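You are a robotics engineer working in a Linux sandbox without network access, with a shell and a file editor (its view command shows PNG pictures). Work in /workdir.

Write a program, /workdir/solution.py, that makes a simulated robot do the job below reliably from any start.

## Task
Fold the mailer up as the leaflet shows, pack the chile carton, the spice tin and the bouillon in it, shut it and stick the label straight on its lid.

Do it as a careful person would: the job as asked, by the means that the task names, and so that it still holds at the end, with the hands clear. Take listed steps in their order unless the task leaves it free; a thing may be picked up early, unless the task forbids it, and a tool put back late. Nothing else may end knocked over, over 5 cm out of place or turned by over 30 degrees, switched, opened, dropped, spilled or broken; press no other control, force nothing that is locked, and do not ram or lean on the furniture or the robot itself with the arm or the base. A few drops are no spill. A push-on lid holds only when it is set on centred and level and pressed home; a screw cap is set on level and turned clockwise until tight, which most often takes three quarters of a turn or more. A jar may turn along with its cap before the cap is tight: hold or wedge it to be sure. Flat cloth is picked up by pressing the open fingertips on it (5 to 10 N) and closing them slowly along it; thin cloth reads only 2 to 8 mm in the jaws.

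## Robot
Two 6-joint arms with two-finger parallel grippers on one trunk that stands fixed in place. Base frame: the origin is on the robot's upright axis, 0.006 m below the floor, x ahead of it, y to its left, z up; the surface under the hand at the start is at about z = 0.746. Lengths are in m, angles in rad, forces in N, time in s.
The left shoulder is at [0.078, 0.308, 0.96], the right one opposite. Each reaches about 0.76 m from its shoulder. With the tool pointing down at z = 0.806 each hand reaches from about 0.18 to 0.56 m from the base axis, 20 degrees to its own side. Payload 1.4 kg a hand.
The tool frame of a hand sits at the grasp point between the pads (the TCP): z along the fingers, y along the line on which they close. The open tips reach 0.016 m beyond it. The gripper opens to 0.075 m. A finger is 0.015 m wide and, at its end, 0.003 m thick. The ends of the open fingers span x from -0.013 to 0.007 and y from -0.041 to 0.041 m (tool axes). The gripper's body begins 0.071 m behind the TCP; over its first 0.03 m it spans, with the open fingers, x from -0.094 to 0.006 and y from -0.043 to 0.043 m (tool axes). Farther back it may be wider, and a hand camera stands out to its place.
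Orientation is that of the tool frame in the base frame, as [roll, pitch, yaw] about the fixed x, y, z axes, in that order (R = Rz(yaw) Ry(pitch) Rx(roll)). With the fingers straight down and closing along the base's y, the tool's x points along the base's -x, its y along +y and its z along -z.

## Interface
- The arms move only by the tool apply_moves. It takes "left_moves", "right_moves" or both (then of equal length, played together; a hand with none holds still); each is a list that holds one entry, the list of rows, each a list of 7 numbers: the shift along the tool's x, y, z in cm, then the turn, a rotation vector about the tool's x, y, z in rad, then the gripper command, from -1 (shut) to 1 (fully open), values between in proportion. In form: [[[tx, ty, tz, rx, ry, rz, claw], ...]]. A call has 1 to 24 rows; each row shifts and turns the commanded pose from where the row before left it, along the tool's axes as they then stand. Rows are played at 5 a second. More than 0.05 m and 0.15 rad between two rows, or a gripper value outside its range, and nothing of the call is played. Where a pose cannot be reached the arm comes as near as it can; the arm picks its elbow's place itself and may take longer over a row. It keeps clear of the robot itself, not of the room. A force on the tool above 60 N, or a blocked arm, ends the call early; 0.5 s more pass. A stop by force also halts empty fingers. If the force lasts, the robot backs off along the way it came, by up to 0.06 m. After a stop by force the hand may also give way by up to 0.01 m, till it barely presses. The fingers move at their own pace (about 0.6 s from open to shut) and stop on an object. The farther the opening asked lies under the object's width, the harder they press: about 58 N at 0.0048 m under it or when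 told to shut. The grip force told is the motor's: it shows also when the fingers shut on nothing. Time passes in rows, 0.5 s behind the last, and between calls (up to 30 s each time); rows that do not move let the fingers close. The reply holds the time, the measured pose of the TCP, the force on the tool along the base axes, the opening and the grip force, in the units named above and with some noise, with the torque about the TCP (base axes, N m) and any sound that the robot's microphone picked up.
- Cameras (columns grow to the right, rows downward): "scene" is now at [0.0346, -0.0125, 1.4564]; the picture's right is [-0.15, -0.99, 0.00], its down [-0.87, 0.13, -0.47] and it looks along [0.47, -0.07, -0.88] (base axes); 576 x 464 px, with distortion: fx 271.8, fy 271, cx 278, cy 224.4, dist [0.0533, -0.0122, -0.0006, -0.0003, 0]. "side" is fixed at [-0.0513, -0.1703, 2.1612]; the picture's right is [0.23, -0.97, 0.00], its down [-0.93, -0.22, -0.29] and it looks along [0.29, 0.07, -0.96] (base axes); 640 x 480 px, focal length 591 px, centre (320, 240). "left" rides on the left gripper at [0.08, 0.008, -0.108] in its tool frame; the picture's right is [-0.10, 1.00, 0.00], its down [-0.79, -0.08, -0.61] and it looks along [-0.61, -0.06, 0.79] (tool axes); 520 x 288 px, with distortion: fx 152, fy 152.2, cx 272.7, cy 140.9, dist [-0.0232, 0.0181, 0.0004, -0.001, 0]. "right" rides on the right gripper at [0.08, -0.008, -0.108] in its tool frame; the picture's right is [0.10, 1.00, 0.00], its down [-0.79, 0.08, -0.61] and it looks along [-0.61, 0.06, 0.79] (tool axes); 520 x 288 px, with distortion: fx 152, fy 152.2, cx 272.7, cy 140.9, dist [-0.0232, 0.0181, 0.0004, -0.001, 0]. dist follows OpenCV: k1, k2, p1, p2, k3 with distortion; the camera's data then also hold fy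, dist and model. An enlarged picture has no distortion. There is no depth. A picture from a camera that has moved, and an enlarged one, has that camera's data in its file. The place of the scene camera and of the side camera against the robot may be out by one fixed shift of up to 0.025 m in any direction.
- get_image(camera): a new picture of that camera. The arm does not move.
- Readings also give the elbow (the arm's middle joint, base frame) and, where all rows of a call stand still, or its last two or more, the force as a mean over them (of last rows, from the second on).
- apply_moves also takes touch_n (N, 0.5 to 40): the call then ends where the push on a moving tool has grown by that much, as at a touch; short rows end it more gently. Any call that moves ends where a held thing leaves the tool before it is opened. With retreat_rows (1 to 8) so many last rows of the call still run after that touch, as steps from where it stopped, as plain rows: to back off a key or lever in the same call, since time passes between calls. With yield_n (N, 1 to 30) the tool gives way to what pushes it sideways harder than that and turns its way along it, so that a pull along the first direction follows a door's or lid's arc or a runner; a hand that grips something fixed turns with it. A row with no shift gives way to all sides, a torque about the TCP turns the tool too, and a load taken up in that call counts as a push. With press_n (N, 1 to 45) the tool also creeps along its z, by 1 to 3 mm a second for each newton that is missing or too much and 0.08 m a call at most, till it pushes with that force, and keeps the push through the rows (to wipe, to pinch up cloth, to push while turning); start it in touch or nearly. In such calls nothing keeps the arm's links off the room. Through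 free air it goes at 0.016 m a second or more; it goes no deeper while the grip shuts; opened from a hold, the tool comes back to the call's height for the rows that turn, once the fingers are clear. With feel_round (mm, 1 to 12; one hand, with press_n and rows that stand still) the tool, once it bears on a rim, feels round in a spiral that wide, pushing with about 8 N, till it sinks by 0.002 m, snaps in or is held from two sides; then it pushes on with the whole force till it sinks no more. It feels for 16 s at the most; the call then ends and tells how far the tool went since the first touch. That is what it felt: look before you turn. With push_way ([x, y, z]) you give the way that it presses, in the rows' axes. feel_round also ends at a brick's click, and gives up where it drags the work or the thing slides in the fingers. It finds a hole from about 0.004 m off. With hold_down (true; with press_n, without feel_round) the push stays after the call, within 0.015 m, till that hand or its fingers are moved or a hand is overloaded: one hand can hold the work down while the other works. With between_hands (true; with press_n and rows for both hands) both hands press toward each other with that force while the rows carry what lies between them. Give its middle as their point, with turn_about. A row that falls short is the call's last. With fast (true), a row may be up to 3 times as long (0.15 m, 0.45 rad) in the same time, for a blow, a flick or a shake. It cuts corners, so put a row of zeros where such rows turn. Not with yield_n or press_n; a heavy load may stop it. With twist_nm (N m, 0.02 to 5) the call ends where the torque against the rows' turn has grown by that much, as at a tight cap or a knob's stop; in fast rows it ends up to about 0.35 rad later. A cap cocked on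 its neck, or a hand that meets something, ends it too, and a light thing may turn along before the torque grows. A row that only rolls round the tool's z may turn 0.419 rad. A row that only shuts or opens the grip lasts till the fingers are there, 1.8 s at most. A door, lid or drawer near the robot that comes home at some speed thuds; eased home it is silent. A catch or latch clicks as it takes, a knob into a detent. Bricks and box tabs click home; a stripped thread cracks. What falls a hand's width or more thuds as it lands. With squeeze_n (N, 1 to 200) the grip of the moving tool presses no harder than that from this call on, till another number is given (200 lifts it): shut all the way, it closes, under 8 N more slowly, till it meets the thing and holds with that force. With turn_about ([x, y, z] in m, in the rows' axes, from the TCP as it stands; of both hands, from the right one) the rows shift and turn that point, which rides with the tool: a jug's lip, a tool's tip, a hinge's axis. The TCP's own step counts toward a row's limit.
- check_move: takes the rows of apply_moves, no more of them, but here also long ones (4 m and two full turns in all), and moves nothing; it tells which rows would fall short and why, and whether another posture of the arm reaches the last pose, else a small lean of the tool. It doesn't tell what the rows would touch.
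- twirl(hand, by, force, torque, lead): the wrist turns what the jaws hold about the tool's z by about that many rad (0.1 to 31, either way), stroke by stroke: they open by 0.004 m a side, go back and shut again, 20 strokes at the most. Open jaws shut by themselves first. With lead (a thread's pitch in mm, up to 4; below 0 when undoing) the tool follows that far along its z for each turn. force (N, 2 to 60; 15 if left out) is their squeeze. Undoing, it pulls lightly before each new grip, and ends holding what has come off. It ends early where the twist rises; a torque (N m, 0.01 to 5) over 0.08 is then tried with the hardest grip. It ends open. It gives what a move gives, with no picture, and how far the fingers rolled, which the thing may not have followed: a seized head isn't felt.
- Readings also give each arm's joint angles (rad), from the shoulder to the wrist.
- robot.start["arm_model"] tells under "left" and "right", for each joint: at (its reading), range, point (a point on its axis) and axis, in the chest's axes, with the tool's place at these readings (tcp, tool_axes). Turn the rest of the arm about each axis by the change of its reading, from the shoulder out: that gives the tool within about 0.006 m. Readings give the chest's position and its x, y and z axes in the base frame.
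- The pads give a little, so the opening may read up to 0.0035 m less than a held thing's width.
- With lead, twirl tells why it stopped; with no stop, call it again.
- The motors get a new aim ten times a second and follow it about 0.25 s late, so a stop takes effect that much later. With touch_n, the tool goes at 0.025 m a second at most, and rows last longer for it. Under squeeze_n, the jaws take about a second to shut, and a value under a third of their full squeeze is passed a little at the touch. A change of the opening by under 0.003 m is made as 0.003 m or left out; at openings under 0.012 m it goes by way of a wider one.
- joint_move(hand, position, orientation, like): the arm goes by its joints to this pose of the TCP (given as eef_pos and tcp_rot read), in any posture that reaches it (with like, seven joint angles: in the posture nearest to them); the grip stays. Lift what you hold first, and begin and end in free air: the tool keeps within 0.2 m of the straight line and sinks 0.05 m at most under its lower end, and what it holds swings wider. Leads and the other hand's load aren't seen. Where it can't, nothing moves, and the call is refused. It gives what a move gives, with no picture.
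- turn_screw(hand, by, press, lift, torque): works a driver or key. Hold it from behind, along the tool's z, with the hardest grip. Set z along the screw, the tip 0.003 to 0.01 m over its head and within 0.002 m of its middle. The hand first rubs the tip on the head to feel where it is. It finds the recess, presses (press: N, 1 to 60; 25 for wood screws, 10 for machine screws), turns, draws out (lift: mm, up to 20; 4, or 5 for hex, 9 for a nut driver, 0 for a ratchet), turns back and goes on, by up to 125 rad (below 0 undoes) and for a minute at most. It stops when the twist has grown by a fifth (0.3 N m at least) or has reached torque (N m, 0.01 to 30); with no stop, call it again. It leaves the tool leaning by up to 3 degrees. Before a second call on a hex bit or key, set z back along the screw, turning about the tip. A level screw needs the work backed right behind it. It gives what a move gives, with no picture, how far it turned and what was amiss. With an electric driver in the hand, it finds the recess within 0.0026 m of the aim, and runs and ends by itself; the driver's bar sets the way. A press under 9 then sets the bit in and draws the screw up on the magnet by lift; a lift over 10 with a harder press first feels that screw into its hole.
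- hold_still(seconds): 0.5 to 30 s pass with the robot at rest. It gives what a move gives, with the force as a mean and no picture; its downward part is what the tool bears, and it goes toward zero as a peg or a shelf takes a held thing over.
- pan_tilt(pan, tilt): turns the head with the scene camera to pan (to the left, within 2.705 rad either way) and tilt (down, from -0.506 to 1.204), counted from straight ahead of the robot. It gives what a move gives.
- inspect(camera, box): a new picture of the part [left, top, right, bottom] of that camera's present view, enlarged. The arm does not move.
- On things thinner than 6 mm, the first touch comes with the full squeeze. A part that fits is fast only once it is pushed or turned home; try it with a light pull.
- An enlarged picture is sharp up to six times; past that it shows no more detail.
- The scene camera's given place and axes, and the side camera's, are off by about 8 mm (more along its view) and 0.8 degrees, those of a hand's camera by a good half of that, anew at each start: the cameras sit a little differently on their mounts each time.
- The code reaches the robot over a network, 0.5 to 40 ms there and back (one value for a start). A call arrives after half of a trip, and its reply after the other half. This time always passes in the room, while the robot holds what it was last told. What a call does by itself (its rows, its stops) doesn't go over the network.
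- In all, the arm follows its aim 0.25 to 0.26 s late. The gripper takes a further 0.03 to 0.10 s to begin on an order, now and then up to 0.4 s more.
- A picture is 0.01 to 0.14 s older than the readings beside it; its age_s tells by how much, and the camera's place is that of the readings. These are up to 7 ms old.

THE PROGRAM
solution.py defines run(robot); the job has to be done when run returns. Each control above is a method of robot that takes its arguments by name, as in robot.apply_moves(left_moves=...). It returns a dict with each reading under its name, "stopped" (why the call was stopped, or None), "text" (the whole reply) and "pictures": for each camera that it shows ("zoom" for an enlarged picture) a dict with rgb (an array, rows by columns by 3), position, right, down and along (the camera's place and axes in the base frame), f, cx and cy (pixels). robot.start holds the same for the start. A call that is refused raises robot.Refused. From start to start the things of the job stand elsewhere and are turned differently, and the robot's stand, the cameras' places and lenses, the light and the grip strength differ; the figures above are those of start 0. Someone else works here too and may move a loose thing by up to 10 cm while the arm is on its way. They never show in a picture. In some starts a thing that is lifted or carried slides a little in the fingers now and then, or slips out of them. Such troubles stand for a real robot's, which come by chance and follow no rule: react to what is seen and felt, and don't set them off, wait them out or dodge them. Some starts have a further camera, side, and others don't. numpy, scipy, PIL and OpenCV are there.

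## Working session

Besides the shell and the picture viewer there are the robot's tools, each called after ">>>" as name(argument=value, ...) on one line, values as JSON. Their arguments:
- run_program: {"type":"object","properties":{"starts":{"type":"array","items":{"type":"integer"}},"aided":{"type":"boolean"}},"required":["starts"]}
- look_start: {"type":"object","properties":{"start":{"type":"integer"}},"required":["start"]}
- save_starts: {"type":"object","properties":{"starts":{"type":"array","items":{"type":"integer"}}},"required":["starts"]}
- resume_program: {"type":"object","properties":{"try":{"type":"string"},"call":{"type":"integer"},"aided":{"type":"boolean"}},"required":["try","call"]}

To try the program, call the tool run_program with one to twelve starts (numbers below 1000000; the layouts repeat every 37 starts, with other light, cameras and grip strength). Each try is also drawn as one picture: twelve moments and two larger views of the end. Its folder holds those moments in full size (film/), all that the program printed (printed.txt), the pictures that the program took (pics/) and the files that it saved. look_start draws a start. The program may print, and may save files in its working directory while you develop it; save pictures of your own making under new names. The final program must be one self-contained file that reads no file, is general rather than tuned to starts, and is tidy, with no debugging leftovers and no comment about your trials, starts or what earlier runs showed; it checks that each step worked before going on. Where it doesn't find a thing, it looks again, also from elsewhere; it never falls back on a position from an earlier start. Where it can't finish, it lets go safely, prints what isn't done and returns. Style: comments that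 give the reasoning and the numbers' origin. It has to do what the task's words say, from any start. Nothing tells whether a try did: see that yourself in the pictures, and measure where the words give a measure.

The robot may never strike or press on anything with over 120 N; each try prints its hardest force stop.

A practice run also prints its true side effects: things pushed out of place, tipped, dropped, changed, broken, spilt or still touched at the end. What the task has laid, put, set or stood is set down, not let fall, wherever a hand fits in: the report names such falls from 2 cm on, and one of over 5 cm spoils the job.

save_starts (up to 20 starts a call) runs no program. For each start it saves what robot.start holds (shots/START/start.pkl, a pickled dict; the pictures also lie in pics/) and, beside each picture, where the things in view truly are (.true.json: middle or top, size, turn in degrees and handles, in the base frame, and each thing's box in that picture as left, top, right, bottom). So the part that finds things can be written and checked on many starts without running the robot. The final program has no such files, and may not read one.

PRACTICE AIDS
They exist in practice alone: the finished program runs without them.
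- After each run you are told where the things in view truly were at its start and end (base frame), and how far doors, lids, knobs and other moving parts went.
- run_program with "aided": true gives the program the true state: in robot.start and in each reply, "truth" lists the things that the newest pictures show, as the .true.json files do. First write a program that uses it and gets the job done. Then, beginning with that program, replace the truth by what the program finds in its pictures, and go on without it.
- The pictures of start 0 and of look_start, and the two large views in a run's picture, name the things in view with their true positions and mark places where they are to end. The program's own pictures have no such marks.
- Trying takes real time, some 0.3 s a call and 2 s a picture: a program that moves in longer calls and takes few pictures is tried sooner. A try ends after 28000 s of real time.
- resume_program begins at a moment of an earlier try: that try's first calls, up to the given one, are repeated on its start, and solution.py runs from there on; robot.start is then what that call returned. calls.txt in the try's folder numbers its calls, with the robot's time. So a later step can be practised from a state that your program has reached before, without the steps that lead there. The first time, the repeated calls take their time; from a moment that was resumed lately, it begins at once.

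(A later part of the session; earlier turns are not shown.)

```bash
cd /workdir && cat src/50_fold.py
```

```text
# ------------------------------------------------------- folding up the tray

# A crease springs back to about 0.58 of the angle at which it was held for some seconds. So each is folded to
# about 150 degrees to rest at 90. The steps below give mm and degrees in the mailer's frame, and forces in N.

class Fold(Manoeuvre):
    """A manoeuvre that is to leave some creases at these angles; the first of them at no less than `least`."""

    def __init__(self, arm, make, touch, leaves, least, play=Job.move, **free):
        super().__init__(arm, make, touch, **free)
        self.leaves, self.least, self.play, self.crease = leaves, least, play, next(iter(leaves))
        self.tries = 0


def swaying(**leans):
    """Settings for a hand's lean at the start of a manoeuvre and at its end."""
    return leans | {"last_" + name: value for name, value in leans.items()}


def swayed(arm, leans, share):
    share = np.clip(share, 0, 1)
    return leaning(arm, *((1 - share) * leans[name] + share * leans["last_" + name] for name in ("out", "back", "spin")))


def moved(steps, shift):
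    return [Step(shifted(step.pose, shift), step.push, step.opening, step.rows) for step in steps]


def pressing(x, y, force):
    """A way to hold the mailer: pressed on the table, where that is clear of the other hand's steps."""
    def hold(job, arm, beside):
        def make(x, y, out, back, spin):
            above, near, on = (job.mailer.hand((x, y, z), leaning(arm, out, back, spin)) for z in (30, 10, 3))
            return [Step(above, opening=0), Step(near, rows=2), Step(on, rows=3), Step(on, -force * EZ)]

        *steps, last = job.steps_for(Manoeuvre(arm, make, x=x, y=y, out=(30, 0, 55), back=(15, -15, 45), spin=(0, -90, 130)), beside)
        job.reach(arm, steps[0])
        job.move(arm, steps[1:], rest=0)
        # The robot calls a press that needs too great a lead "blocked" and lets off: then press less.
        for less in (0, 5, 10):
            if not job.hands.move({arm: Step(last.pose, (less - force) * EZ, rows=4)}):
                break

    return hold


def fold_in_turn(job, hold, *folds):
    """Make some folds with one hand while the other holds the mailer."""
    mailer, arm = job.mailer, folds[0].arm

    def left_to_do():
        return [fold for fold in folds if mailer.angles[fold.crease] < fold.least]

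    def attempt():
        todo, before, steps = left_to_do(), dict(mailer.angles), []
        for fold in todo:
            steps += job.steps_for(fold)
            mailer.angles |= fold.leaves
        mailer.angles = before
        hold(job, job.other(arm), steps)
        job.look_if_still()
        for fold in todo:
            first, *steps = job.steps_for(fold)
            job.reach(arm, first)
            fold.tries += 1
            fold.play(job, arm, steps)
            mailer.angles |= fold.leaves
            job.park(arm)
            if fold is not todo[-1]:
                job.look(fold.leaves)
            if fold in left_to_do():
                break

    insist(job, "fold the " + " and the ".join(fold.crease for fold in folds), lambda: not left_to_do(), attempt,
           [name for fold in folds for name in fold.leaves], tries=3 + len(folds))


def prising(edge, force, lift, load):
    """The tip is blunt and cannot wedge under flat card. So it lifts the edge by friction and eases it down:
    the crease's own friction then keeps the edge a good mm off the table, which is enough for the tip."""
    return [edge.step(-6, 30), edge.step(-3, 8), edge.step(-2.5, -2), edge.step(0, -2, (force, -1)),
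            edge.step(0, 0, (force, 0.5), rows=2), edge.step(lift ** 2 / 200, lift, (force, load), rows=6),
            edge.step(0, 0.4 * lift, (force / 2, 0.5), rows=5), edge.step(-1, 0.35 * lift, rows=4),
            edge.step(-4, 0.3 * lift, rows=2), edge.step(-2.5, -2), edge.step(0, -2, (0.75 * force, -1))]


def prise_and_fold(job, arm, steps):
    """Play the prising steps but the first, and those that follow, all raised to where the table was felt."""
    job.move(arm, steps[:3])
    # Going on from where the tip has stuck leaves no force along the edge, which would make it slide off.
    stuck = arm.pose[:3, 3] - arm.goal[:3, 3] - 1.8 * MM * EZ
    job.move(arm, moved(steps[3:5], stuck))
    felt = np.clip(stuck[2], -2 * MM, 1.5 * MM) * EZ
    job.move(arm, moved(steps[5:6], (stuck + felt) / 2) + moved(steps[6:10], felt), rest=0)
    job.move(arm, moved(steps[10:13], felt), rest=0)
    job.move(arm, moved(steps[13:], felt))


def front_wall_lift(job):
    def make(x, ramp, lean):
        edge = Edge(job.mailer, (x, -129.4), EY, EX)

        def behind(angle, radius, force=5.8):
            run, rise = polar(radius, angle)
            return edge.step(63 - run, rise, polar(force, np.interp(angle, (0, 25, 60, 150), (0, 32, 25, -60))),
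                             np.interp(angle, (60, 100), (ramp, 10)), np.interp(angle, (25, 100), (0, lean)),
                             folds={"front wall": angle})

        # A first bend of 25 degrees leaves the edge 5 mm up, for a better purchase. Past 145 the ears would buckle.
        now = job.mailer.angles["front wall"]
        if now < 25:
            steps = prising(edge, 8.5, 9, 1.5) + [behind(0, 62), behind(10, 61), behind(25, 60), behind(12, 62, 3), behind(3, 64, 0)]
        else:
            steps = moved([behind(now - 20, 75, 0)], 0.02 * EZ)
        steps += [behind(angle, np.interp(angle, (0, 60), (60, 50))) for angle in (0, 10, 25, 40, 55, 70, 90, 110, 128) if angle > now - 25]
        fold.play = prise_and_fold if now < 25 else Job.move
        return steps + behind(144, 50).held(15) + [behind(115, 50, 3), behind(90, 50, 0), behind(57, 50, 0)]

    fold = Fold(job.right, make, {"front wall": 40}, {"front wall": 83, "left front ear": -5, "right front ear": -5}, 76,
                x=(50, 20, 85), ramp=(22, 12, 24), lean=(25, 0, 35))
    return fold


def on_front_wall(mailer, arm, x, lean, radius=40, angle=None):
    """The pose of a hand that has the front wall between its fingers."""
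    wall = mailer.pose @ mailer.folded(angle and {"front wall": angle})["front wall"]
    rot = turn(EZ, arm.sign * lean * DEG) @ pointing(EY, arm.sign * EX)
    return wall @ frame(rot, np.array([arm.sign * x, -66.5 - radius, 0]) * MM)


def blank_tipping(job, place):
    """Lift the blank's left side by its front wall, draw it to a place and set it down."""
    mailer = job.mailer

    def make(x, lean):
        def at(pose, **more):
            return on_front_wall(Mailer(pose, mailer.angles), job.right, x, lean, **more)

        hinge = frame(pos=(0.2, 0, 0))
        tipped = hinge @ frame(turn(EY, 11 * DEG)) @ inverse(hinge)
        return [Step(at(mailer.pose, radius=85), opening=0.04), Step(at(mailer.pose), rows=3),
                Step(at(mailer.pose @ tipped), opening=0, rows=5), Step(at(place @ tipped)),
                Step(at(place), rows=5), Step(at(place, angle=108), -4 * EZ), Step(at(place), NO_PUSH, rows=5),
                Step(at(place), opening=0.04, rows=3), Step(at(place, radius=85))]

    return Manoeuvre(job.right, make, {"front wall": 40}, x=(30, 25, 60), lean=(15, 0, 35))


def under_lid(mailer, back, ahead, down=0.4, load=1.0, out=0):
    """The left fingers under the lid, with the back wall at some angle. The wing's crease is weak, so they level
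    out and slide on from the wing as soon as the lid is high enough."""
    folds = {"back wall": back, "lid": load * np.interp(back, (0, 31, 70, 125), (0, 10, 10, 4)), "left lid wing": 25 * load * (back < 60)}
    lid = mailer.folded(folds)["lid"]
    x, depth = np.interp(back, (0, 12, 25, 50), (-118, -108, -80, -70)), np.interp(back, (12, 50), (10, 5))
    y = np.interp(back, (70, 125), (205, 135))      # at last by its crease, or it would bend down on the front wall
    at = carry(lid, np.array([x, y, -depth]) * MM) / MM
    at[2] = max(at[2], 7)
    push = mailer.way(350 / (y - 66.5) * load * min(1, back / 31) * lid[:3, 2])
    rot = pointing((*polar(1, ahead), -np.interp(back, (0, 12, 25, 40, 80, 125), (0.57, 0.3, 0.05, 0, 0.1, down))), -EY)
    return Step(mailer.hand(at - (*polar(out, ahead), 0), rot), push, 0, folds=folds)


def lid_lift(job):
    def make(ahead):
        near = under_lid(job.mailer, 0, ahead, load=0, out=45)
        return (moved([near], 0.03 * EZ) + [near] + [under_lid(job.mailer, back, ahead, load=load) for back, load in (
            (0, 1), (12, 1), (25, 1), (40, 1), (55, 1), (70, 1), (55, 0.5), (38, 0))] + [under_lid(job.mailer, 28, ahead, load=0, out=100)])

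    return Manoeuvre(job.left, make, {"left lid wing": 120, "lid": 40}, ahead=(10, 0, 35))


def start_back_wall(job, place):
    """The back wall has no free edge, so it is raised by the lid's left wing. To let the left fingers under that,
    the right hand tips the blank up, and meanwhile draws it to where the rest is done."""
    tipping = job.steps_for(blank_tipping(job, place))
    job.reach(job.right, tipping[0])
    job.look_if_still()
    job.move(job.right, tipping[1:2])
    job.grip(job.right, 30)
    job.move(job.right, tipping[2:4])
    job.mailer.pose = place
    lift = lid_lift(job)
    steps = job.steps_for(lift)
    job.reach(job.left, steps[0])
    job.move(job.left, steps[1:3])
    job.move(job.right, tipping[4:])
    job.right.holding = False
    job.look()
    steps = lift.steps()[3:]
    pressing((0, -40, 50), (0, -25, 25), 20)(job, job.right, steps)
    job.move(job.left, steps)
    job.mailer.angles["back wall"] = 33


def back_wall_push(job):
    def make(ahead, last_ahead, down):
        def at(back, **more):
            return under_lid(job.mailer, back, np.interp(back, (50, 110), (ahead, last_ahead)), down, **more)

        now = job.mailer.angles["back wall"]
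        steps = moved([at(now - 7, load=0, out=out) for out in (100, 0)], 0)
        steps += [at(back, load=min((back - now) / 35, 1)) for back in (55, 70, 85, 100, 115, 130) if back > now]
        return steps + at(148).held(15) + [at(120, load=0.7), at(105, load=0.4), at(90, load=0.2), at(73, load=0), at(73, load=0, out=100)]

    return Fold(job.left, make, {"left lid wing": 120, "lid": 40}, {"back wall": 83, "lid": 0, "left back ear": -5, "right back ear": -5},
                76, ahead=(10, 0, 35), last_ahead=(-10, -25, 15), down=(0.5, 0.2, 0.9))


def ear_push(job, arm, end):
    """Push an ear round with the shut fingers; `end` is -1 at the front wall and 1 at the back wall.
    The push is low and far out: higher up it would tip the wall, till the ear's corner locked on the card below."""
    mailer, name = job.mailer, f"{arm.side} {'front' if end < 0 else 'back'} ear"

    def make(**leans):
        def behind(angle, force=0.0, up=0):
            ear = mailer.folded({name: angle})[name]
            at = carry(ear, np.array([arm.sign * 151, end * 88, -6]) * MM) / MM
            return Step(mailer.hand(at + up * EZ, swayed(arm, leans, angle / 155)), mailer.way(force * ear[:3, 2]), 0,
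                        folds={name: max(angle, now)})

        now = mailer.angles[name]
        *pushes, last = (behind(angle, 1.4) for angle in np.linspace(now, 157, 7))
        return [behind(now - 25, up=55), behind(now - 25), *pushes, *last.held(4), behind(118), behind(76), behind(76, up=55)]

    return Fold(arm, make, {f"{arm.side} front ear": 60, f"{arm.side} back ear": 60, name: 3}, {name: 90}, 72,
                **swaying(out=(20, 0, 55), back=(10, -25, 35), spin=(0, -90, 130)))


def wall_nudge(job, arm, end):
    """Folding the ears has drawn the front and back wall outward, which lifts the ears too high for the side walls to
    close over them. A folded crease stays where it is put within some degrees, so a nudge sets them upright again."""
    mailer = job.mailer
    wall, panel, y = ("front wall", "front wall", -120) if end < 0 else ("back wall", "tuck flap", 298)

    def make(x, out, back, spin):
        def behind(angle, load=0, up=0):
            folds = {wall: max(angle, now)} | ({"lid": 14 * load, "tuck flap": 4 * load} if end > 0 else {})
            at = carry(mailer.folded(folds | {wall: angle})[panel], np.array([arm.sign * x, y, -6]) * MM) / MM
            return Step(mailer.hand(at + up * EZ, leaning(arm, out, back, spin)), mailer.way(-end * EY * load * 130 / at[2]), 0, 2, folds)

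        now = mailer.angles[wall]
        clear = min(now, 85) - (15 if end < 0 else 5)
        return [behind(clear, up=35), behind(clear), *behind(92, 1).held(1), behind(clear), behind(clear, up=35)]

    def play(job, arm, steps):
        job.move(arm, steps)
        fold.least -= 4     # what a nudge cannot give has to do

    fold = Fold(arm, make, {panel: 35}, {wall: 87}, 86, play, x=(72, 40, 74), out=(40, 0, 70), back=(10, -15, 40), spin=(0, -90, 130))
    return fold


def side_folds(arm, outer, rolled):
    return {arm.side + " outer wall": outer, arm.side + " wall top": rolled / 2, arm.side + " inner wall": rolled / 2}


def on_inner_wall(outer, rolled, along):
    """Where (mm out and up) a point on the inner wall's back is, so far from its crease, and the wall's heading."""
    heading = outer + rolled
    return (103.3, 0) + np.sum([polar(63, outer), polar(6.9, outer + rolled / 2), polar(along, heading),
                                polar(2.5, heading - 90)], axis=0), heading


def side_lift(job, arm):
    """Raise a side's outer wall, with the inner wall as its handle."""
    def make(y, lean):
        edge = Edge(job.mailer, (arm.sign * 234.7, y), -arm.sign * EX, -EY)

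        def under(outer, load=1.0, up=0):
            rolled = 0.8 * load * min(outer, 36)
            (x, z), heading = on_inner_wall(outer, rolled, 45)
            return edge.step(234.7 - x, max(z - np.interp(heading, (10, 45), (12, 0)), 3) + up,
                             polar(2.2 * load * min(outer / 31, 1), 90 - heading), np.clip(105 - heading, 10, 45),
                             np.interp(outer, (0, 60), (0, lean)), 1, side_folds(arm, outer, rolled))

        return (prising(edge, 5, 22, 0.7) + [edge.step(3, 5, (2, 1), 25)] + [under(outer) for outer in (12, 25, 40, 58, 75)]
                + under(90).held(3) + [under(72, 0.6), under(54, 0.2), under(54, 0.2, 45)])

    return Fold(arm, make, {arm.side + " inner wall": 60}, side_folds(arm, 54, 8), 30, prise_and_fold, y=(0, -10, 10), lean=(5, 0, 30))


def side_roll(job, arm):
    """Roll an inner wall over the ears with the inner finger; the outer one comes down behind the outer wall."""
    mailer = job.mailer

    def make(y, back):
        def finger(x, z, out, opening, which):
            rot = leaning(arm, out, back)
            return mailer.hand((arm.sign * x, y, z), rot, (0, np.sign(rot[0, 1]) * arm.sign * which * opening / 2, 0))

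        def over(outer, rolled, load=1.0, off=0):
            (x, z), heading = on_inner_wall(outer, rolled, np.interp(rolled, (110, 156), (46, 56)))
            x, z = np.add((x, z), polar(off, heading - 90))
            opening = min(np.interp(heading, (100, 150), (30, 72)), np.interp(heading, (180, 215), (122 if fresh else 107, 107)) - x * (heading > 140))
            # At last the outer finger takes the sideways part of the push.
            sideways, upward = polar(load * np.interp(rolled, (0, 40, 180), (0, 2.5, 3.5)), heading + 90)
            return Step(finger(x, z, np.interp(heading, (100, 180, 240), (30, 15, 3)), opening, -1),
                        mailer.way((arm.sign * min(sideways, 0), 0, upward)), opening * MM, 2, side_folds(arm, outer, rolled))

        def behind(outer):
            x, z = np.add((103.3, 0), polar(54, outer - 3))
            return Step(finger(x, z, 42, 56, 1), NO_PUSH, 0.056, 2, side_folds(arm, outer, rolled))

        outer, top, inner = (mailer.angles[name] for name in side_folds(arm, 0, 0))
        rolled = top + inner
        fresh = rolled < 45
        if fresh:
            steps = [over(outer, rolled, 0, 20), over(outer, rolled, 0, 3), over((outer + 90) / 2, rolled + 15, 0.7)]
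        else:       # it has sprung open again, and would now run into the ears if the outer wall were not set up first
            steps = [behind(angle) for angle in np.linspace(outer - 12, 92, 4)]
        steps += [over(90, angle) for angle in np.linspace(max(rolled, 30), 156, 8)]
        return steps + [Step(finger(100, z, 0, 0, 0), NO_PUSH, 0.03, 3, side_folds(arm, 90, 180)) for z in (12, 90)]

    touch = dict.fromkeys([*side_folds(arm, 0, 0), arm.side + " front ear", arm.side + " back ear"], 80)
    return Fold(arm, make, touch, dict(reversed(side_folds(arm, 90, 180).items())), 84, roll_and_lock, y=(-5, -30, 10), back=(15, 0, 30))


def roll_and_lock(job, arm, steps):
    *rolling, low, high = steps
    job.move(arm, rolling, rest=0)
    # The tabs jam on the floor 20 mm short of their slots. Pulling up and rocking the hand lifts them along.
    arm.holding = True
    for out in (6, -4, 9, -6, 12):
        rocked = frame(turn(job.mailer.way(EY), arm.sign * out * DEG) @ low.pose[:3, :3], low.pose[:3, 3])
        job.move(arm, [Step(rocked, 11 * EZ, 0, 3)], rest=6, squeeze_n=200)
        if arm.width < 0.012:       # three layers of card; now a loose grip lets the tabs drop in
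            job.move(arm, [Step(low.pose, -20 * EZ, rows=3)], rest=6, squeeze_n=12)
            break
    job.move(arm, [Step(step.pose, NO_PUSH, arm.width + 0.02, 3) for step in (low, high)])
    arm.holding = False


def press_tabs_home(job, arm):
    def make(out, spin):
        above, on = (job.mailer.hand((arm.sign * 98, 0, z), leaning(arm, out, 0, spin)) for z in (90, 66))
        return [Step(above, opening=0.03), Step(on, rows=4), *Step(on, -22 * EZ, rows=4).held(1), Step(on, NO_PUSH, rows=3), Step(above)]

    job.perform(Manoeuvre(arm, make, dict.fromkeys(PANELS, 10), out=(0, -10, 20), spin=(90, 75, 105)))


def front_wall(job):
    fold_in_turn(job, pressing((0, -60, 40), (10, -10, 45), 30), front_wall_lift(job))


def back_wall(job):
    insist(job, "lift the back wall", lambda: job.mailer.angles["back wall"] > 22, lambda: start_back_wall(job, job.work_place),
           ["back wall", "left lid wing"])
    fold_in_turn(job, pressing((138, 125, 160), (0, -30, 30), 30), back_wall_push(job))


ON_FLOOR = pressing((0, -60, 60), (0, -35, 35), 20)


def ears(job):
    for arm in (job.right, job.left):
        fold_in_turn(job, ON_FLOOR, *(ear_push(job, arm, end) for end in (-1, 1)))
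    fold_in_turn(job, ON_FLOOR, *(wall_nudge(job, job.left, end) for end in (-1, 1)))


def sides(job):
    left, right = job.left, job.right
    fold_in_turn(job, ON_FLOOR, side_lift(job, left))
    for arm in (right, left):
        clicks = job.hands.clicks
        fold_in_turn(job, ON_FLOOR, side_lift(job, arm), side_roll(job, arm))
        if job.hands.clicks < clicks + 2:       # one for each tab
            press_tabs_home(job, arm)
        locked = side_folds(arm, 90, 180) | {f"{arm.side} {end} ear": 90 for end in ("front", "back")}
        job.mailer.angles |= locked
        job.covered |= set(locked)
```

```bash
cd /workdir && cat src/60_lid.py src/65_label.py dev.py tmp/hdr.py tmp/dry.py dry mk last
```

```text
# ------------------------------------------------------------------- the lid

def by_front_wall(job, arm, beside):
    """A way to hold the packed box."""
    def make(x, lean):
        above, on = (on_front_wall(job.mailer, arm, x, lean, radius) for radius in (85, 36))
        return [Step(above, opening=0.03), Step(on), Step(on, -15 * EZ, 0.003)]

    above, on, down = job.steps_for(Manoeuvre(arm, make, {"front wall": 50}, x=(25, 0, 55), lean=(20, 0, 38)), beside)
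    job.reach(arm, above)
    job.move(arm, [on], rest=0)
    job.grip(arm, 35)
    job.move(arm, [Step(arm.pose, down.push, rows=3)])


def wing_push(job, arm):
    """Push a wing round low down, where the lid gives least. It is to rest just short of square: the side wall
    guides it in from there, but farther in it would come down on the packs."""
    mailer, name = job.mailer, arm.side + " lid wing"

    def make(**leans):
        def behind(angle, load=0.0, off=0):
            folds = {name: angle, "lid": mailer.angles["lid"] + 15 * load * np.cos(angle * DEG)}
            wing = mailer.folded(folds)[name]
            at = carry(wing, np.array([arm.sign * 132, 188, -6]) * MM) / MM
            return Step(mailer.hand(at, swayed(arm, leans, angle / 160), (0, 0, off)), mailer.way(3 * load * wing[:3, 2]), 0,
                        folds=folds | {name: max(angle, now)})

        now = mailer.angles[name]
        *pushes, last = (behind(angle, 1) for angle in np.linspace(now + 15, min(150 + 8 * fold.tries, 168), 7))
        return [behind(now - 25, off=45), behind(now - 25), *pushes, *last.held(8), behind(125, 0.4), behind(75), behind(70, off=45)]

    fold = Fold(arm, make, {name: 12}, {name: 87}, 80, **swaying(out=(55, 20, 85), back=(0, -25, 45), spin=(0, -90, 130)))
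    return fold


def flap_turn(job, arm):
    """Take the tuck flap between the fingers and turn it: a push would fold the lid instead. Resting at about
    63 degrees, it will press on the front wall from within and so hold the lid shut."""
    mailer = job.mailer

    def make(x, lean, give):
        def at(angle, off=0, load=0, **more):
            folds = {"tuck flap": angle, "lid": mailer.angles["lid"] - give * load}
            rot = turn(EZ, -arm.sign * lean * DEG) @ pointing(-EY, arm.sign * EX)
            pose = mailer.pose @ mailer.folded(folds)["tuck flap"] @ frame(rot, np.array([arm.sign * x, 291, 0]) * MM)
            return Step(pose @ frame(pos=-off * MM * EZ), mailer.way((2.2 + give / 13) * load * EY), folds=folds, **more)

        now = mailer.angles["tuck flap"]
        *turning, last = (at(angle, load=1, opening=0) for angle in np.linspace(now + 30, 115 + 6 * fold.tries, 4))
        return [at(now, 55, opening=0.06), at(now), *turning, *last.held(5), at(64), at(64, opening=0.04, rows=4), at(64, 55)]

    def play(job, arm, steps):
        job.move(arm, steps[:1])
        job.grip(arm, 30)
        job.move(arm, steps[1:])
        arm.holding = False

    fold = Fold(arm, make, {"tuck flap": 70}, {"tuck flap": 63}, 52, play, x=(55, 0, 62), lean=(70, 30, 90), give=(10, 0, 20))
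    return fold


def lid_flaps(job):
    turning = job.easiest(flap_turn(job, arm) for arm in (job.right, job.left))[1]
    fold_in_turn(job, by_front_wall, turning, wing_push(job, turning.arm))
    fold_in_turn(job, by_front_wall, wing_push(job, job.other(turning.arm)))


def flap_guide(job, arm):
    """Bring the lid down with a fingertip on the tuck flap, bending that on the way so that it passes behind the front wall."""
    mailer = job.mailer

    def make(x, **leans):
        def on(lid, flap, lid_moment=0.31, off=0):
            folds = {"lid": lid, "tuck flap": flap}
            panel = mailer.folded(folds)["tuck flap"]
            at = carry(panel, np.array([arm.sign * x, 259 + 38, -3 - off]) * MM) / MM
            # The push that balances both creases (N m); the flap's takes 0.008 a degree.
            square = 0.008 * (flap - rest) / 0.038 * (off == 0)
            along = (lid_moment - square * (0.038 + polar(0.1295, flap)[0])) / polar(0.1295, flap)[1]
            return Step(mailer.hand(at, swayed(arm, leans, lid / 55)), mailer.way(panel[:3, :3] @ (0, along, square)), 0, 2, folds)

        now, rest = min(mailer.angles["lid"], 50), mailer.angles["tuck flap"]
        falling = [on(lid, rest + more, moment) for lid, more, moment in ((15, 4, 0.15), (30, 10, 0.31), (42, 13, 0.31), (52, 15, 0.31)) if lid > now]
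        return [on(now, rest, 0, 25), on(now, rest, 0), *falling,
                on(56, 90, 0.15), on(60, 102, 0.07), on(67, 104, 0.07), on(73, 104, 0.07), on(73, 104, 0, 25)]

    return Manoeuvre(arm, make, {"tuck flap": 12, "front wall": 12}, x=(0, -40, 40),
                     **swaying(out=(25, 0, 65), back=(20, 0, 45), spin=(80, -30, 130)))


def lid_hold(job, arm, x):
    """Press on the half-shut lid close by its crease, where that steadies the box but hardly moves the lid."""
    mailer = job.mailer

    def make(x, out, back, spin):
        def on(lid, force=0, off=0):
            at = carry(mailer.folded({"lid": lid})["lid"], np.array([x, 129.5 + 20, -3 - off]) * MM) / MM
            return Step(mailer.hand(at, leaning(arm, out, back, spin)), mailer.way((0, *polar(-force, lid + 5))), 0, 2, {"lid": lid})

        return [on(52, off=25), on(52), on(56, 8), on(60, 12), on(67, 12), on(73, 12), on(76, 18)]

    return Manoeuvre(arm, make, {"lid": 12, "back wall": 12}, x=(x, x - 50, x + 50), out=(30, 0, 60), back=(0, -20, 25), spin=(60, -60, 130))


def tuck_in(job):
    guide = job.easiest(flap_guide(job, arm) for arm in (job.right, job.left))[1]
    arm, other, steps = guide.arm, job.other(guide.arm), guide.steps()
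    holding = job.steps_for(lid_hold(job, other, arm.sign * guide.settings["x"]), [Step(step.pose) for step in steps[-6:]])
    job.reach(arm, steps[0])
    job.hands.settle(arm)
    for step in steps[1:-5]:
        job.move(arm, [step])
    job.reach(other, holding[0])
    job.move(other, holding[1:2])
    for step, hold in zip(steps[-5:], holding[2:]):
        job.move_both({arm: [step], other: [hold]})
    job.mailer.angles |= {"lid": 70, "tuck flap": 100}
    job.park(arm)


def press_lid_home(job):
    def press(arm):
        def make(out, back, spin):
            above, on, down, off = (job.mailer.hand(at, leaning(arm, out, back, spin)) for at in (
                (0, -42, 140), (0, -48, 85), (0, -50, 65), (0, -50, 120)))
            return [Step(above, opening=0), Step(on, -4 * EZ, rows=8, folds={"lid": 82}), Step(down, rows=6, folds={"lid": 92}),
                    *Step(down, -11 * EZ, rows=3, folds={"lid": 92}).held(8), Step(down, NO_PUSH, rows=3, folds={"lid": 92}), Step(off, rows=5)]

        return Manoeuvre(arm, make, dict.fromkeys(PANELS, 15), out=(10, 0, 40), back=(5, -10, 30), spin=(20, -60, 130))

    job.perform(job.easiest(press(arm) for arm in (job.left, job.right))[1])
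    job.mailer.angles |= {"lid": 91, "tuck flap": 90}


def shutting(job):
    def slope():
        return job.mailer.angles["back wall"] + job.mailer.angles["lid"]

    insist(job, "tuck in the flap", lambda: slope() > 148 and job.mailer.angles["tuck flap"] > 85, lambda: tuck_in(job), ["lid", "tuck flap"])
    job.covered |= {"tuck flap", "left lid wing", "right lid wing"}
    job.mailer.angles |= {"left lid wing": 90, "right lid wing": 90}
    insist(job, "shut the lid", lambda: slope() > 175, lambda: press_lid_home(job), ["lid"])


# ----------------------------------------------------------------- the label

LABEL_PLACE = (10, 2)       # its middle on the lid (mm), from the leaflet's view from above
LID_TOP = 65


def lid_frame(mailer):
    """The mailer's frame as the shut lid has it: the back wall may lean a little."""
    return mailer.pose @ mailer.folded()["lid"] @ inverse(mailer.folded({"back wall": 90, "lid": 90})["lid"])


def label_transfer(job, arm, camera):
    """Take the label by its overhang, peel it off, set its far edge on the lid, and swing the rest down about that.
    The hand comes from the label's front, or slanting from a side; `camera` tells on which side its camera is."""
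    label, lid = job.room.things["label feeder"].pose @ LABEL_ON_FEEDER, lid_frame(job.mailer)

    def make(slant, bend, low):
        def taking(share, opening, clear=0):
            """Near the robot the hand cannot come level: then the lower finger bends the overhang up to meet the other."""
            run, rise = polar(36, share * bend)
            edge = frame(turn(EX, -bend * DEG), np.array([0, -14 - run - clear, rise + clear / 4]) * MM)
            return Step(label @ edge @ frame(pos=opening / 2 * EZ) @ grip, None, opening, 3)

        def laying(pitch, chord, up=0):
            run, rise = polar(86, chord)
            tip = np.array([LABEL_PLACE[0], LABEL_PLACE[1] + 50 - run, LID_TOP + rise + up]) * MM
            return Step(lid @ frame(turn(EX, -pitch * DEG), tip) @ frame(pos=-0.013 * EY) @ grip, rows=4)

        grip = frame(turn(EZ, slant * DEG) @ pointing(EY, camera * EX), np.array([slant / 6, 13 - abs(slant) / 18, 0]) * MM)
        opened = laying(low, 7).pose @ inverse(grip) @ frame(pos=0.008 * EZ) @ grip
        return [taking(0, 0.056, 30), taking(-0.1, 0.056, 2), taking(0.5, 0.045), taking(0.9, 0.025), taking(1, 0),
                Step(shifted(taking(1, 0).pose, 0.11 * EZ), rows=12),
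                laying(62, 70, 25), laying(62, 70), laying((62 + low) / 2, 50), laying(low, 28), laying(low, 7),
                Step(opened, opening=0.018, rows=3), Step(shifted(opened, job.mailer.way((0, -0.045, 0.01))), rows=5)]

    return Manoeuvre(arm, make, {"label feeder": 0, "lid": 10}, slant=(0, *sorted((-25 * camera, 80 * camera))), bend=(20, 10, 70), low=(32, 28, 62))


def label_pin(job, arm):
    """Hold the laid label down, or it would come off with the finger that its glue has touched."""
    def make(x, out, back, spin):
        above, on = (Mailer(lid_frame(job.mailer)).hand((LABEL_PLACE[0] + arm.sign * x, LABEL_PLACE[1] + 36, LID_TOP + z),
                                                        leaning(arm, out, back, spin)) for z in (25, 1))
        return [Step(above, opening=0), Step(on, rows=4), Step(on, -9 * EZ, rows=3)]

    return Manoeuvre(arm, make, {"lid": 30}, x=(10, 0, 25), out=(40, 10, 65), back=(0, -20, 20), spin=(40, -60, 130))


def label_dabbing(job, arm):
    """Press the label on all along with both fingertips."""
    def make(back):
        steps = []
        for y in np.linspace(43, -43, 7):
            above, on = (Mailer(lid_frame(job.mailer)).hand((LABEL_PLACE[0], LABEL_PLACE[1] + y, LID_TOP + z), leaning(arm, 0, back)) for z in (9, 0))
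            steps += [Step(above, rows=2), Step(on, rows=2), *Step(on, -10 * EZ, rows=3).held(0.8), Step(above, NO_PUSH, rows=3)]
        return [Step(shifted(steps[0].pose, 0.03 * EZ), opening=0.036), *steps]

    return Manoeuvre(arm, make, {"lid": 30}, back=(3, 0, 20))


def bring_label(job):
    job.find("label feeder")
    feeder = job.room.things["label feeder"]
    transfer = job.easiest(label_transfer(job, arm, camera) for arm in (job.right, job.left) for camera in (1, -1))[1]
    arm, other, steps = transfer.arm, job.other(transfer.arm), transfer.steps()
    job.travel(arm, steps[0].pose, steps[0].opening, rest=2)
    job.hands.settle(arm)
    job.move(arm, steps[1:2])
    job.move(arm, steps[2:4])
    job.move(arm, steps[4:5], rest=5, squeeze_n=20)
    job.move(arm, steps[5:6])
    job.reach(arm, steps[6])
    job.hands.settle(arm)
    job.move(arm, steps[7:11])
    above, *pinning = job.steps_for(label_pin(job, other), steps[10:])
    job.reach(other, above)
    job.move(other, pinning)
    job.move(arm, steps[11:12])
    job.move(arm, steps[12:])
    job.park(arm)
    job.withdraw(other)


def labelling(job):
    bring_label(job)
    job.perform(job.easiest(label_dabbing(job, arm) for arm in (job.left, job.right))[1])


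# ---------------------------------------------------------------- dev helpers
import pickle, os, time, sys, io, traceback
from PIL import Image
cv2.setNumThreads(1)
np.set_printoptions(precision=4, suppress=True, linewidth=170)
class D:
    job=None; T0=None; M0=None; k=0; out=None; truth={}; seen={}; dry=False; use_truth=False; looks=0; keep=True; t0=time.process_time()
def say(*a,loud=False):
    t=' '.join(' '.join(str(x) for x in a).split())
    if D.dry or loud: print(t)
    if not D.dry:
        D.out=D.out or open('log.txt','w'); D.out.write(t+'\n'); D.out.flush()
def extra(r): return [l for l in r['text'].split('\n') if l and not l.startswith(('time:','left_','right_','chest ','head pan','stops so far')) and 'joints allow' not in l]
class Rec:
    def __init__(s, robot, n=0):
        s.r = robot; s.start = robot.start; s.Refused = robot.Refused; s.n = n; s.last = robot.start; s.note(s.start)
    def note(s,r):
        if 'time' in r: s.time=r['time']
        for t in r.get('truth',()): D.truth[t['name']]=t|{'n':s.n}
    def __getattr__(s, name):
        def f(**k):
            try: r = getattr(s.r, name)(**k)
            except s.Refused as e: say('!! refused',s.n,name,e); raise
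            if name=='check_move': return r
            s.n += 1; s.last = r; s.note(r); e=extra(r)
            if e and name not in ('get_image','inspect','pan_tilt'): say('!!',s.n,where(),*e)
            return r
        return f
def where():
    f=sys._getframe(1)
    while f and ('job' not in f.f_locals or f.f_code.co_name[0]=='<'): f=f.f_back
    return f.f_code.co_name if f else ''
SHORT={'front wall':'F','back wall':'B','lid':'lid','tuck flap':'tuck'}
for _s in SIDES:
    for _a,_b in (('front ear','fe'),('back ear','be'),('outer wall','o'),('wall top','t'),('inner wall','i'),('lid wing','w')): SHORT[_s+' '+_a]=_s[0].upper()+_b
def read_pose(r,s): return frame(Rotation.from_euler('xyz',r[s+'_tcp_rot']).as_matrix(), r[s+'_eef_pos'])
def ints(v,k=1): return ','.join(str(int(round(x*k))) for x in v)
def changed(k,v):
    if isinstance(v,str) and D.seen.get(k)==v or not isinstance(v,str) and abs(D.seen.get(k,0)-v)<(1 if abs(v)<4 else 2.5): return False
    D.seen[k]=v; return True
def tru():
    t=D.truth; out=[]
    for n in ('mailer',*PACKS,'label','label feeder'):
        if n in t:
            m=t[n]; M=f"{n.split()[-1][:3].upper()}{ints(m['centre'],1000)}/{m['yaw']:.0f}/{m['tilt']}"
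            if changed(n,M): out.append(M)
    return ' '.join(out+[f"{b}{t['mailer '+a]['now']:.{int(abs(t['mailer '+a]['now'])<4)}f}" for a,b in SHORT.items() if 'mailer '+a in t and changed(b,t['mailer '+a]['now'])])
def TM():
    t=D.truth; c=np.array(t['mailer']['centre']); a=[t['mailer']['yaw']*DEG]
    for n,o in (('right outer wall',0),('left outer wall',np.pi),('back wall',-np.pi/2),('front wall',np.pi/2)):
        if t.get('mailer '+n,{}).get('n')==t['mailer']['n']: d=t['mailer '+n]['pivot']-c; a.append(a[0]+wrap(np.arctan2(d[1],d[0])+o-a[0]))
    return frame(turn(EZ,np.mean(a)),c)
def true_pose(n):
    t=D.truth[n]; return D.M0@inverse(D.T0)@(TM() if n=='mailer' else frame(turn(EZ,t['yaw']*DEG),t['centre']))
def show(tag,arms):
    j=D.job; M=j.mailer.pose; f=lambda T:carry(inverse(M),T[:3,3])*1000; r=j.hands.robot
    say(r.n,tag,*[f"{a.side[0]}{ints(f(a.goal))} e{ints(f(a.pose)-f(a.goal))} f{ints(a.force@M[:3,:3])}"+(f" w{a.width*1000:.1f}/{r.last[a.side+'_grip_force']:.0f}" if a.width>.001 and r.last.get(a.side+'_grip_force',0)>1.5 else '') for a in arms],'|',tru())
def save_pic(rgb,name=None):
    im=np.ascontiguousarray(rgb); n=D.job.hands.robot.n; cv2.putText(im,str(n),(5,25),0,.8,(255,255,0),2); D.k+=1; Image.fromarray(im).save(name or f's{D.k:02d}.png')
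def snap(arm=None,at=(0,20,30),w=260):
    j=D.job; v=j.eyes.view(arm,None if arm and w==260 else carry(j.mailer.pose,np.array(at)*MM)+w*MM*BALL); save_pic(np.uint8(np.clip(v.rgb*220,0,255)))
def hook(owner,name):
    def deco(f):
        old=getattr(owner,name) if owner else globals()[name]; g=lambda *a,**k:f(old,*a,**k)
        setattr(owner,name,g) if owner else globals().__setitem__(name,g)
    return deco
@hook(Hands,'move')
def _(old,s,paths,**k):
    st=old(s,paths,**k)
    if not D.dry and (st or not k.get('by_joints')): show(where(),paths)
    elif not D.dry and (t:=tru()): say(s.robot.n,where(),'travel |',t)
    return st
@hook(Mover,'plan')
def _(old,s,m,beside=None):
    t=time.process_time(); c=old(s,m,beside)
    if m.free and c>8: say('plan',m.arm.side[0],m.make.__qualname__.replace('.<locals>.make',''),' '.join(f'{k}={v:.2g}' if abs(v)<1 else f'{k}={v:.0f}' for k,v in m.settings.items()),'|',*[f'{SHORT.get(k,k)}:{v:.0f}' for k,v in s.strains(m.arm,m.steps(),m.touch,beside).items() if v>1],f'({time.process_time()-t:.0f}s)')
    return c
@hook(Mover,'travel')
def _(old,s,arm,*a,**k):
    st=old(s,arm,*a,**k)
    if s.travelled>8: say('travel strain',where(),arm.side[0],round(s.travelled))
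    return st
@hook(Job,'recheck')
def _(old,s,name,camera=None,*a,**k):
    ok=old(s,name,camera,*a,**k); e=''
    if ok and name in D.truth and D.M0 is not None: T=s.room.things[name].pose; G=inverse(true_pose(name))@T; e=f'err {ints(G[:3,3],1000)}/{wrap(place_of(G)[2]/DEG,180):.0f}'
    if not D.dry: say(s.hands.robot.n,'recheck',name,camera and camera.side,ok,f'{D.match:.2f}',e)
    return ok
@hook(None,'likeness')
def _(old,*a): D.match=old(*a); return D.match
@hook(None,'seek_leaflet')
def _(old,*a): r=old(*a); say('leaflet',f'{r[0]:.2f}',ints(r[1].pose[:3,3],1000)); return r
@hook(None,'fit_errors')
def _(old,shots,*a):
    M=old(shots,*a); say('calibrated on',len(shots),'shots')
    if 'mailer' in D.truth: D.M0,D.T0=M,TM(); say('gauge',ints(place_of(inverse(D.T0)@M)*(1000,1000,1/DEG)),round((M-D.T0)[2,3]*1000))
    return M
@hook(None,'fit_mailer')
def _(old,view,mailer,creases,unsure):
    t=time.process_time(); match,seen=old(view,mailer,creases,unsure); n=D.job.hands.robot.n; e=[]; true=None
    if D.M0 is not None and D.job.room.slack==0 and D.truth['mailer']['n']==n:
        true=Mailer(true_pose('mailer'),{k:D.truth['mailer '+k]['now'] for k in SHORT if 'mailer '+k in D.truth}); g=place_of(inverse(true.pose)@seen.pose)*(1000,1000,1/DEG)
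        if np.abs(g*(1,1,3)).max()>1.5: e.append(f'{g[0]:.1f},{g[1]:.1f}/{g[2]:.1f}')
        tot=lambda m,k:m.angles[k]+m.angles[k.replace('inner wall','wall top')]*('inner' in k)
        e+=[f'{SHORT[k]}{tot(true,k):.0f}{tot(seen,k)-tot(true,k):+.0f}' for k in creases if abs(tot(seen,k)-tot(true,k))>(2 if 'wall' in k else 4)]
    if e or match<.93: say(n,'look',f'{match:.2f}',*e)
    if true is None: say(n,'seen',f'{match:.2f}',ints(place_of(seen.pose)*(1000,1000,1/DEG)),*[f'{SHORT[k]}{seen.angles[k]:.0f}' for k in creases if changed('s'+k,seen.angles[k])])
    if D.keep:
        d=dict(view.__dict__); d['rgb']=cv2.imencode('.png',np.uint8(np.round(view.rgb*(view.white+1))))[1]; d['open']=cv2.imencode('.png',np.uint8(view.open*255))[1]
        pickle.dump((d,mailer.__dict__,creases,unsure,true and true.__dict__),open(f'look{n:03d}.pkl','wb'))
    if D.use_truth and true:
        for k in SIDES: true.angles[k+' wall top']=true.angles[k+' inner wall']=(true.angles[k+' wall top']+true.angles[k+' inner wall'])/2
        return 1,true
    return match,seen
class _P(pickle.Pickler):
    def persistent_id(s,o):
        if isinstance(o,Rec): return 'robot'
        if isinstance(o,type) and globals().get(o.__name__) is o and o is not Rotation: return o.__name__
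def checkpoint(name):
    j=D.job; r=j.hands.robot
    for v in j.eyes.whole.values(): v.rgb=v.open=None
    if not D.dry: _P(open(name+'.pkl','wb')).dump((j,r.n,D.M0,D.T0,D.truth))
    say(f'== {name} call {r.n} t{r.time:.0f} cpu{time.process_time()-D.t0:.0f}')
def begin(robot,path=None):
    r=Rec(robot)
    if not path: D.job=Job(r); return D.job
    u=pickle.Unpickler(open('/workdir/runs/'+path+'.pkl','rb')); u.persistent_load=lambda k:r if k=='robot' else globals()[k]
    D.job,r.n,D.M0,D.T0,t=u.load(); D.truth=t|D.truth; return D.job
def phases(job,*fs):
    try:
        for f in fs: f(job); checkpoint(f.__name__)
    except Exception: say(traceback.format_exc()[-700:])
    try: snap()
    except Exception: pass
    print(' '*3000)
import glob,os
os.chdir('/workdir'); os.environ['OMP_NUM_THREADS']=os.environ['OPENBLAS_NUM_THREADS']='1'
exec(compile(''.join(open(f).read() for f in sorted(glob.glob('src/[0-9]*.py'))+['dev.py','devgeo.py','tmp/lay.py']),'solution.py','exec'))
D.dry=True
LF={n:(T[0] if isinstance(T,tuple) else T) for n,T in (lambda L:L.items() if isinstance(L,dict) else enumerate(L))(pickle.load(open('tmp/leaflets.pkl','rb')))}
def _look(s,expected={}): s.mailer.angles|=expected
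Job.look=_look; Job.find=lambda s,n:None; Job.recheck=lambda *a:True
Eyes.view=lambda *a,**k:None
def fit_pack(v,n,b,free=0): return 1,b.pose
BOX={'front wall':87,'back wall':87}
for s in SIDES: BOX|={s+' front ear':90,s+' back ear':90,s+' outer wall':90,s+' wall top':90,s+' inner wall':90}
def fake(pos=(.42,0),yaw=-90,angles=None,n=None):
    j=D.job=Job(Rec(Fake(31))); j.room.slack=0; z=.74
    if n is not None:
        L=layout(n); z=L['mailer']['centre'][2]
        if pos is None: pos,yaw=L['mailer']['centre'][:2],L['mailer']['yaw']
        P=lambda k:frame(turn(EZ,L[k]['yaw']*DEG),L[k]['centre'])
        j.room.things={k:Block(P(k),PACKS[k]) for k in PACKS}|{'label feeder':Block(P('label')@inverse(LABEL_ON_FEEDER),FEEDER_SIZE),'leaflet':Block(LF[n]@LEAFLET_FACE@frame(pos=(0,.15,-.04)),(.43,.31,.1))}
    j.mailer.pose=on_table(*pos,yaw*DEG,z); j.mailer.angles|=angles or {}; j.room.table=z-.0015
    j.hands.move({a:Step(j.rest_pose(a),opening=0) for a in (j.left,j.right)},by_joints=True); return j
def bare_table(j,arm):
    T=inverse(j.room.things['leaflet'].pose@inverse(LEAFLET_FACE@frame(pos=(0,.15,-.04)))); y=j.room.things['leaflet'].pose[1,3]
    return lambda P:bool(np.all((P[:,1]<y+.95)&(P[:,1]>y-.2)&(P[:,0]>.2)))
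exec(open('/workdir/tmp/hdr.py').read()); exec(open('tmp/draw.py').read())
OUT=[]
def say(*a,**k):
    t=' '.join(' '.join(map(str,a)).split())
    if not t.startswith('plan'): OUT.append(t.replace('travel strain','T'))
print_=print
def print(*a): OUT.append(' '.join(map(str,a)))
def rep(s,m,beside):
    W=s.strains(m.arm,m.steps(),m.touch,beside)
    if sum(W.values())>13: say(m.make.__qualname__.split('.')[0],m.arm.side[0],*[f'{SHORT.get(k,k)}:{v:.0f}' for k,v in W.items() if v>3])
@hook(Mover,'steps_for')
def _(old,s,m,beside=None): st=old(s,m,beside); rep(s,m,beside); return st
@hook(Mover,'easiest')
def _(old,s,ms):
    c,m=old(s,ms)
    if 'pack_pick' not in m.make.__qualname__: rep(s,m,None)
    if 'label_tr' in m.make.__qualname__: say('L',m.arm.side[0],ints(m.settings.values()))
    return c,m
@hook(Mover,'grip')
def _(old,s,arm,force):
    old(s,arm,force); near=[k for k in PACKS if k in s.room.things and s.room.things[k].distance(arm.goal[:3,3])<.005]
    if near: arm.width=PACKS[near[0]][1]
@hook(None,'set_aside')
def _(old,j,n,k): old(j,n,k); say('aside',n[0],ints(j.room.things[n].pose[:2,3],100))
@hook(Mover,'perform')
def _(old,s,m):
    old(s,m)
    if 'shove' in m.make.__qualname__: st=m.steps(); b=s.room.things[next(iter(m.touch))]; b.pose=shifted(b.pose,(st[2].pose-st[1].pose)[:3,3]*.7); say('SHOVE')
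@hook(None,'slide_blank')
def _(old,j,g): old(j,g); say('slide',ints(g[j.left][0].at[:2]),'>',ints(place_of(j.mailer.pose)*(100,100,1/DEG)))
@hook(None,"insist")
def _(old,j,what,done,act,creases=(),tries=3):
    for _ in range(tries):
        if done(): return
        act(); j.withdraw(j.left,j.right)
    if not done(): raise Trouble(what)
ims=[]
for n in eval(sys.argv[1]):
    t=time.time(); j=fake(None,n=n); OUT.clear(); T=j.mailer.pose
    try:
        for f in eval(sys.argv[2]): f(j)
    except Trouble as e: OUT.append('FAIL '+str(e))
    print_(n,'; '.join(dict.fromkeys(OUT)),f'{time.time()-t:.0f}s',flush=True); ims.append(draw(j,[(T,(255,0,0))],str(n),150))
if len(sys.argv)>3: sheet(ims,6)
#!/bin/bash
# ./dry "list of layouts" "[phases]" : offline dry run on two cores
python3 tmp/dry.py "list($1)[0::2]" "$2" > tmp/d0.txt 2>&1 & python3 tmp/dry.py "list($1)[1::2]" "$2" > tmp/d1.txt 2>&1; wait; cat tmp/d0.txt tmp/d1.txt | sort -n -s -k1,1 | cut -c1-${W:-250}
#!/bin/bash
cat src/[0-9]*.py dev.py "$@" > solution.py && python3 -c "import ast;ast.parse(open('solution.py').read())"; rm -f tmp/a.png tmp/b.png
#!/bin/bash
# ./last [start]: the newest run's log (of that start), snaps montaged into tmp/a.png
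d=$(ls -d runs/*start${1:-*} | tail -1); echo $d; cut -c1-${W:-170} $d/log.txt; rm -f tmp/a.png
ls $d/s[0-9]*.png >/dev/null 2>&1 && python3 tmp/mont.py tmp/a.png ${C:-3} $d/s[0-9]*.png
```

```bash
cd /workdir && nproc && time W=420 ./dry "[31,27,0,3]" "[making_room,front_wall,back_wall,ears,sides,packing,lid_flaps,shutting,labelling]"
```

```text
2
0 aside c 61,40; aside s 41,39; slide -162,86 > 41,7,-88; T press_tabs_home r 11; T press_tabs_home r 14; aside b 26,-50; T packing r 30; T tuck_in l 63; L r 0,26,39 87s
3 aside s 54,34; slide -235,-12 > 41,0,-88; T tuck_in l 69; L r 25,41,39; T bring_label r 14 81s
27 aside c 41,39; slide -162,86 > 40,6,-88; T press_tabs_home r 14; FAIL that is out of reach 68s
31 aside s 36,35; slide -235,-12 > 41,4,-88; T press_tabs_home r 13; FAIL that is out of reach 62s
real	2m30.651s
user	4m54.204s
sys	0m0.249s
```

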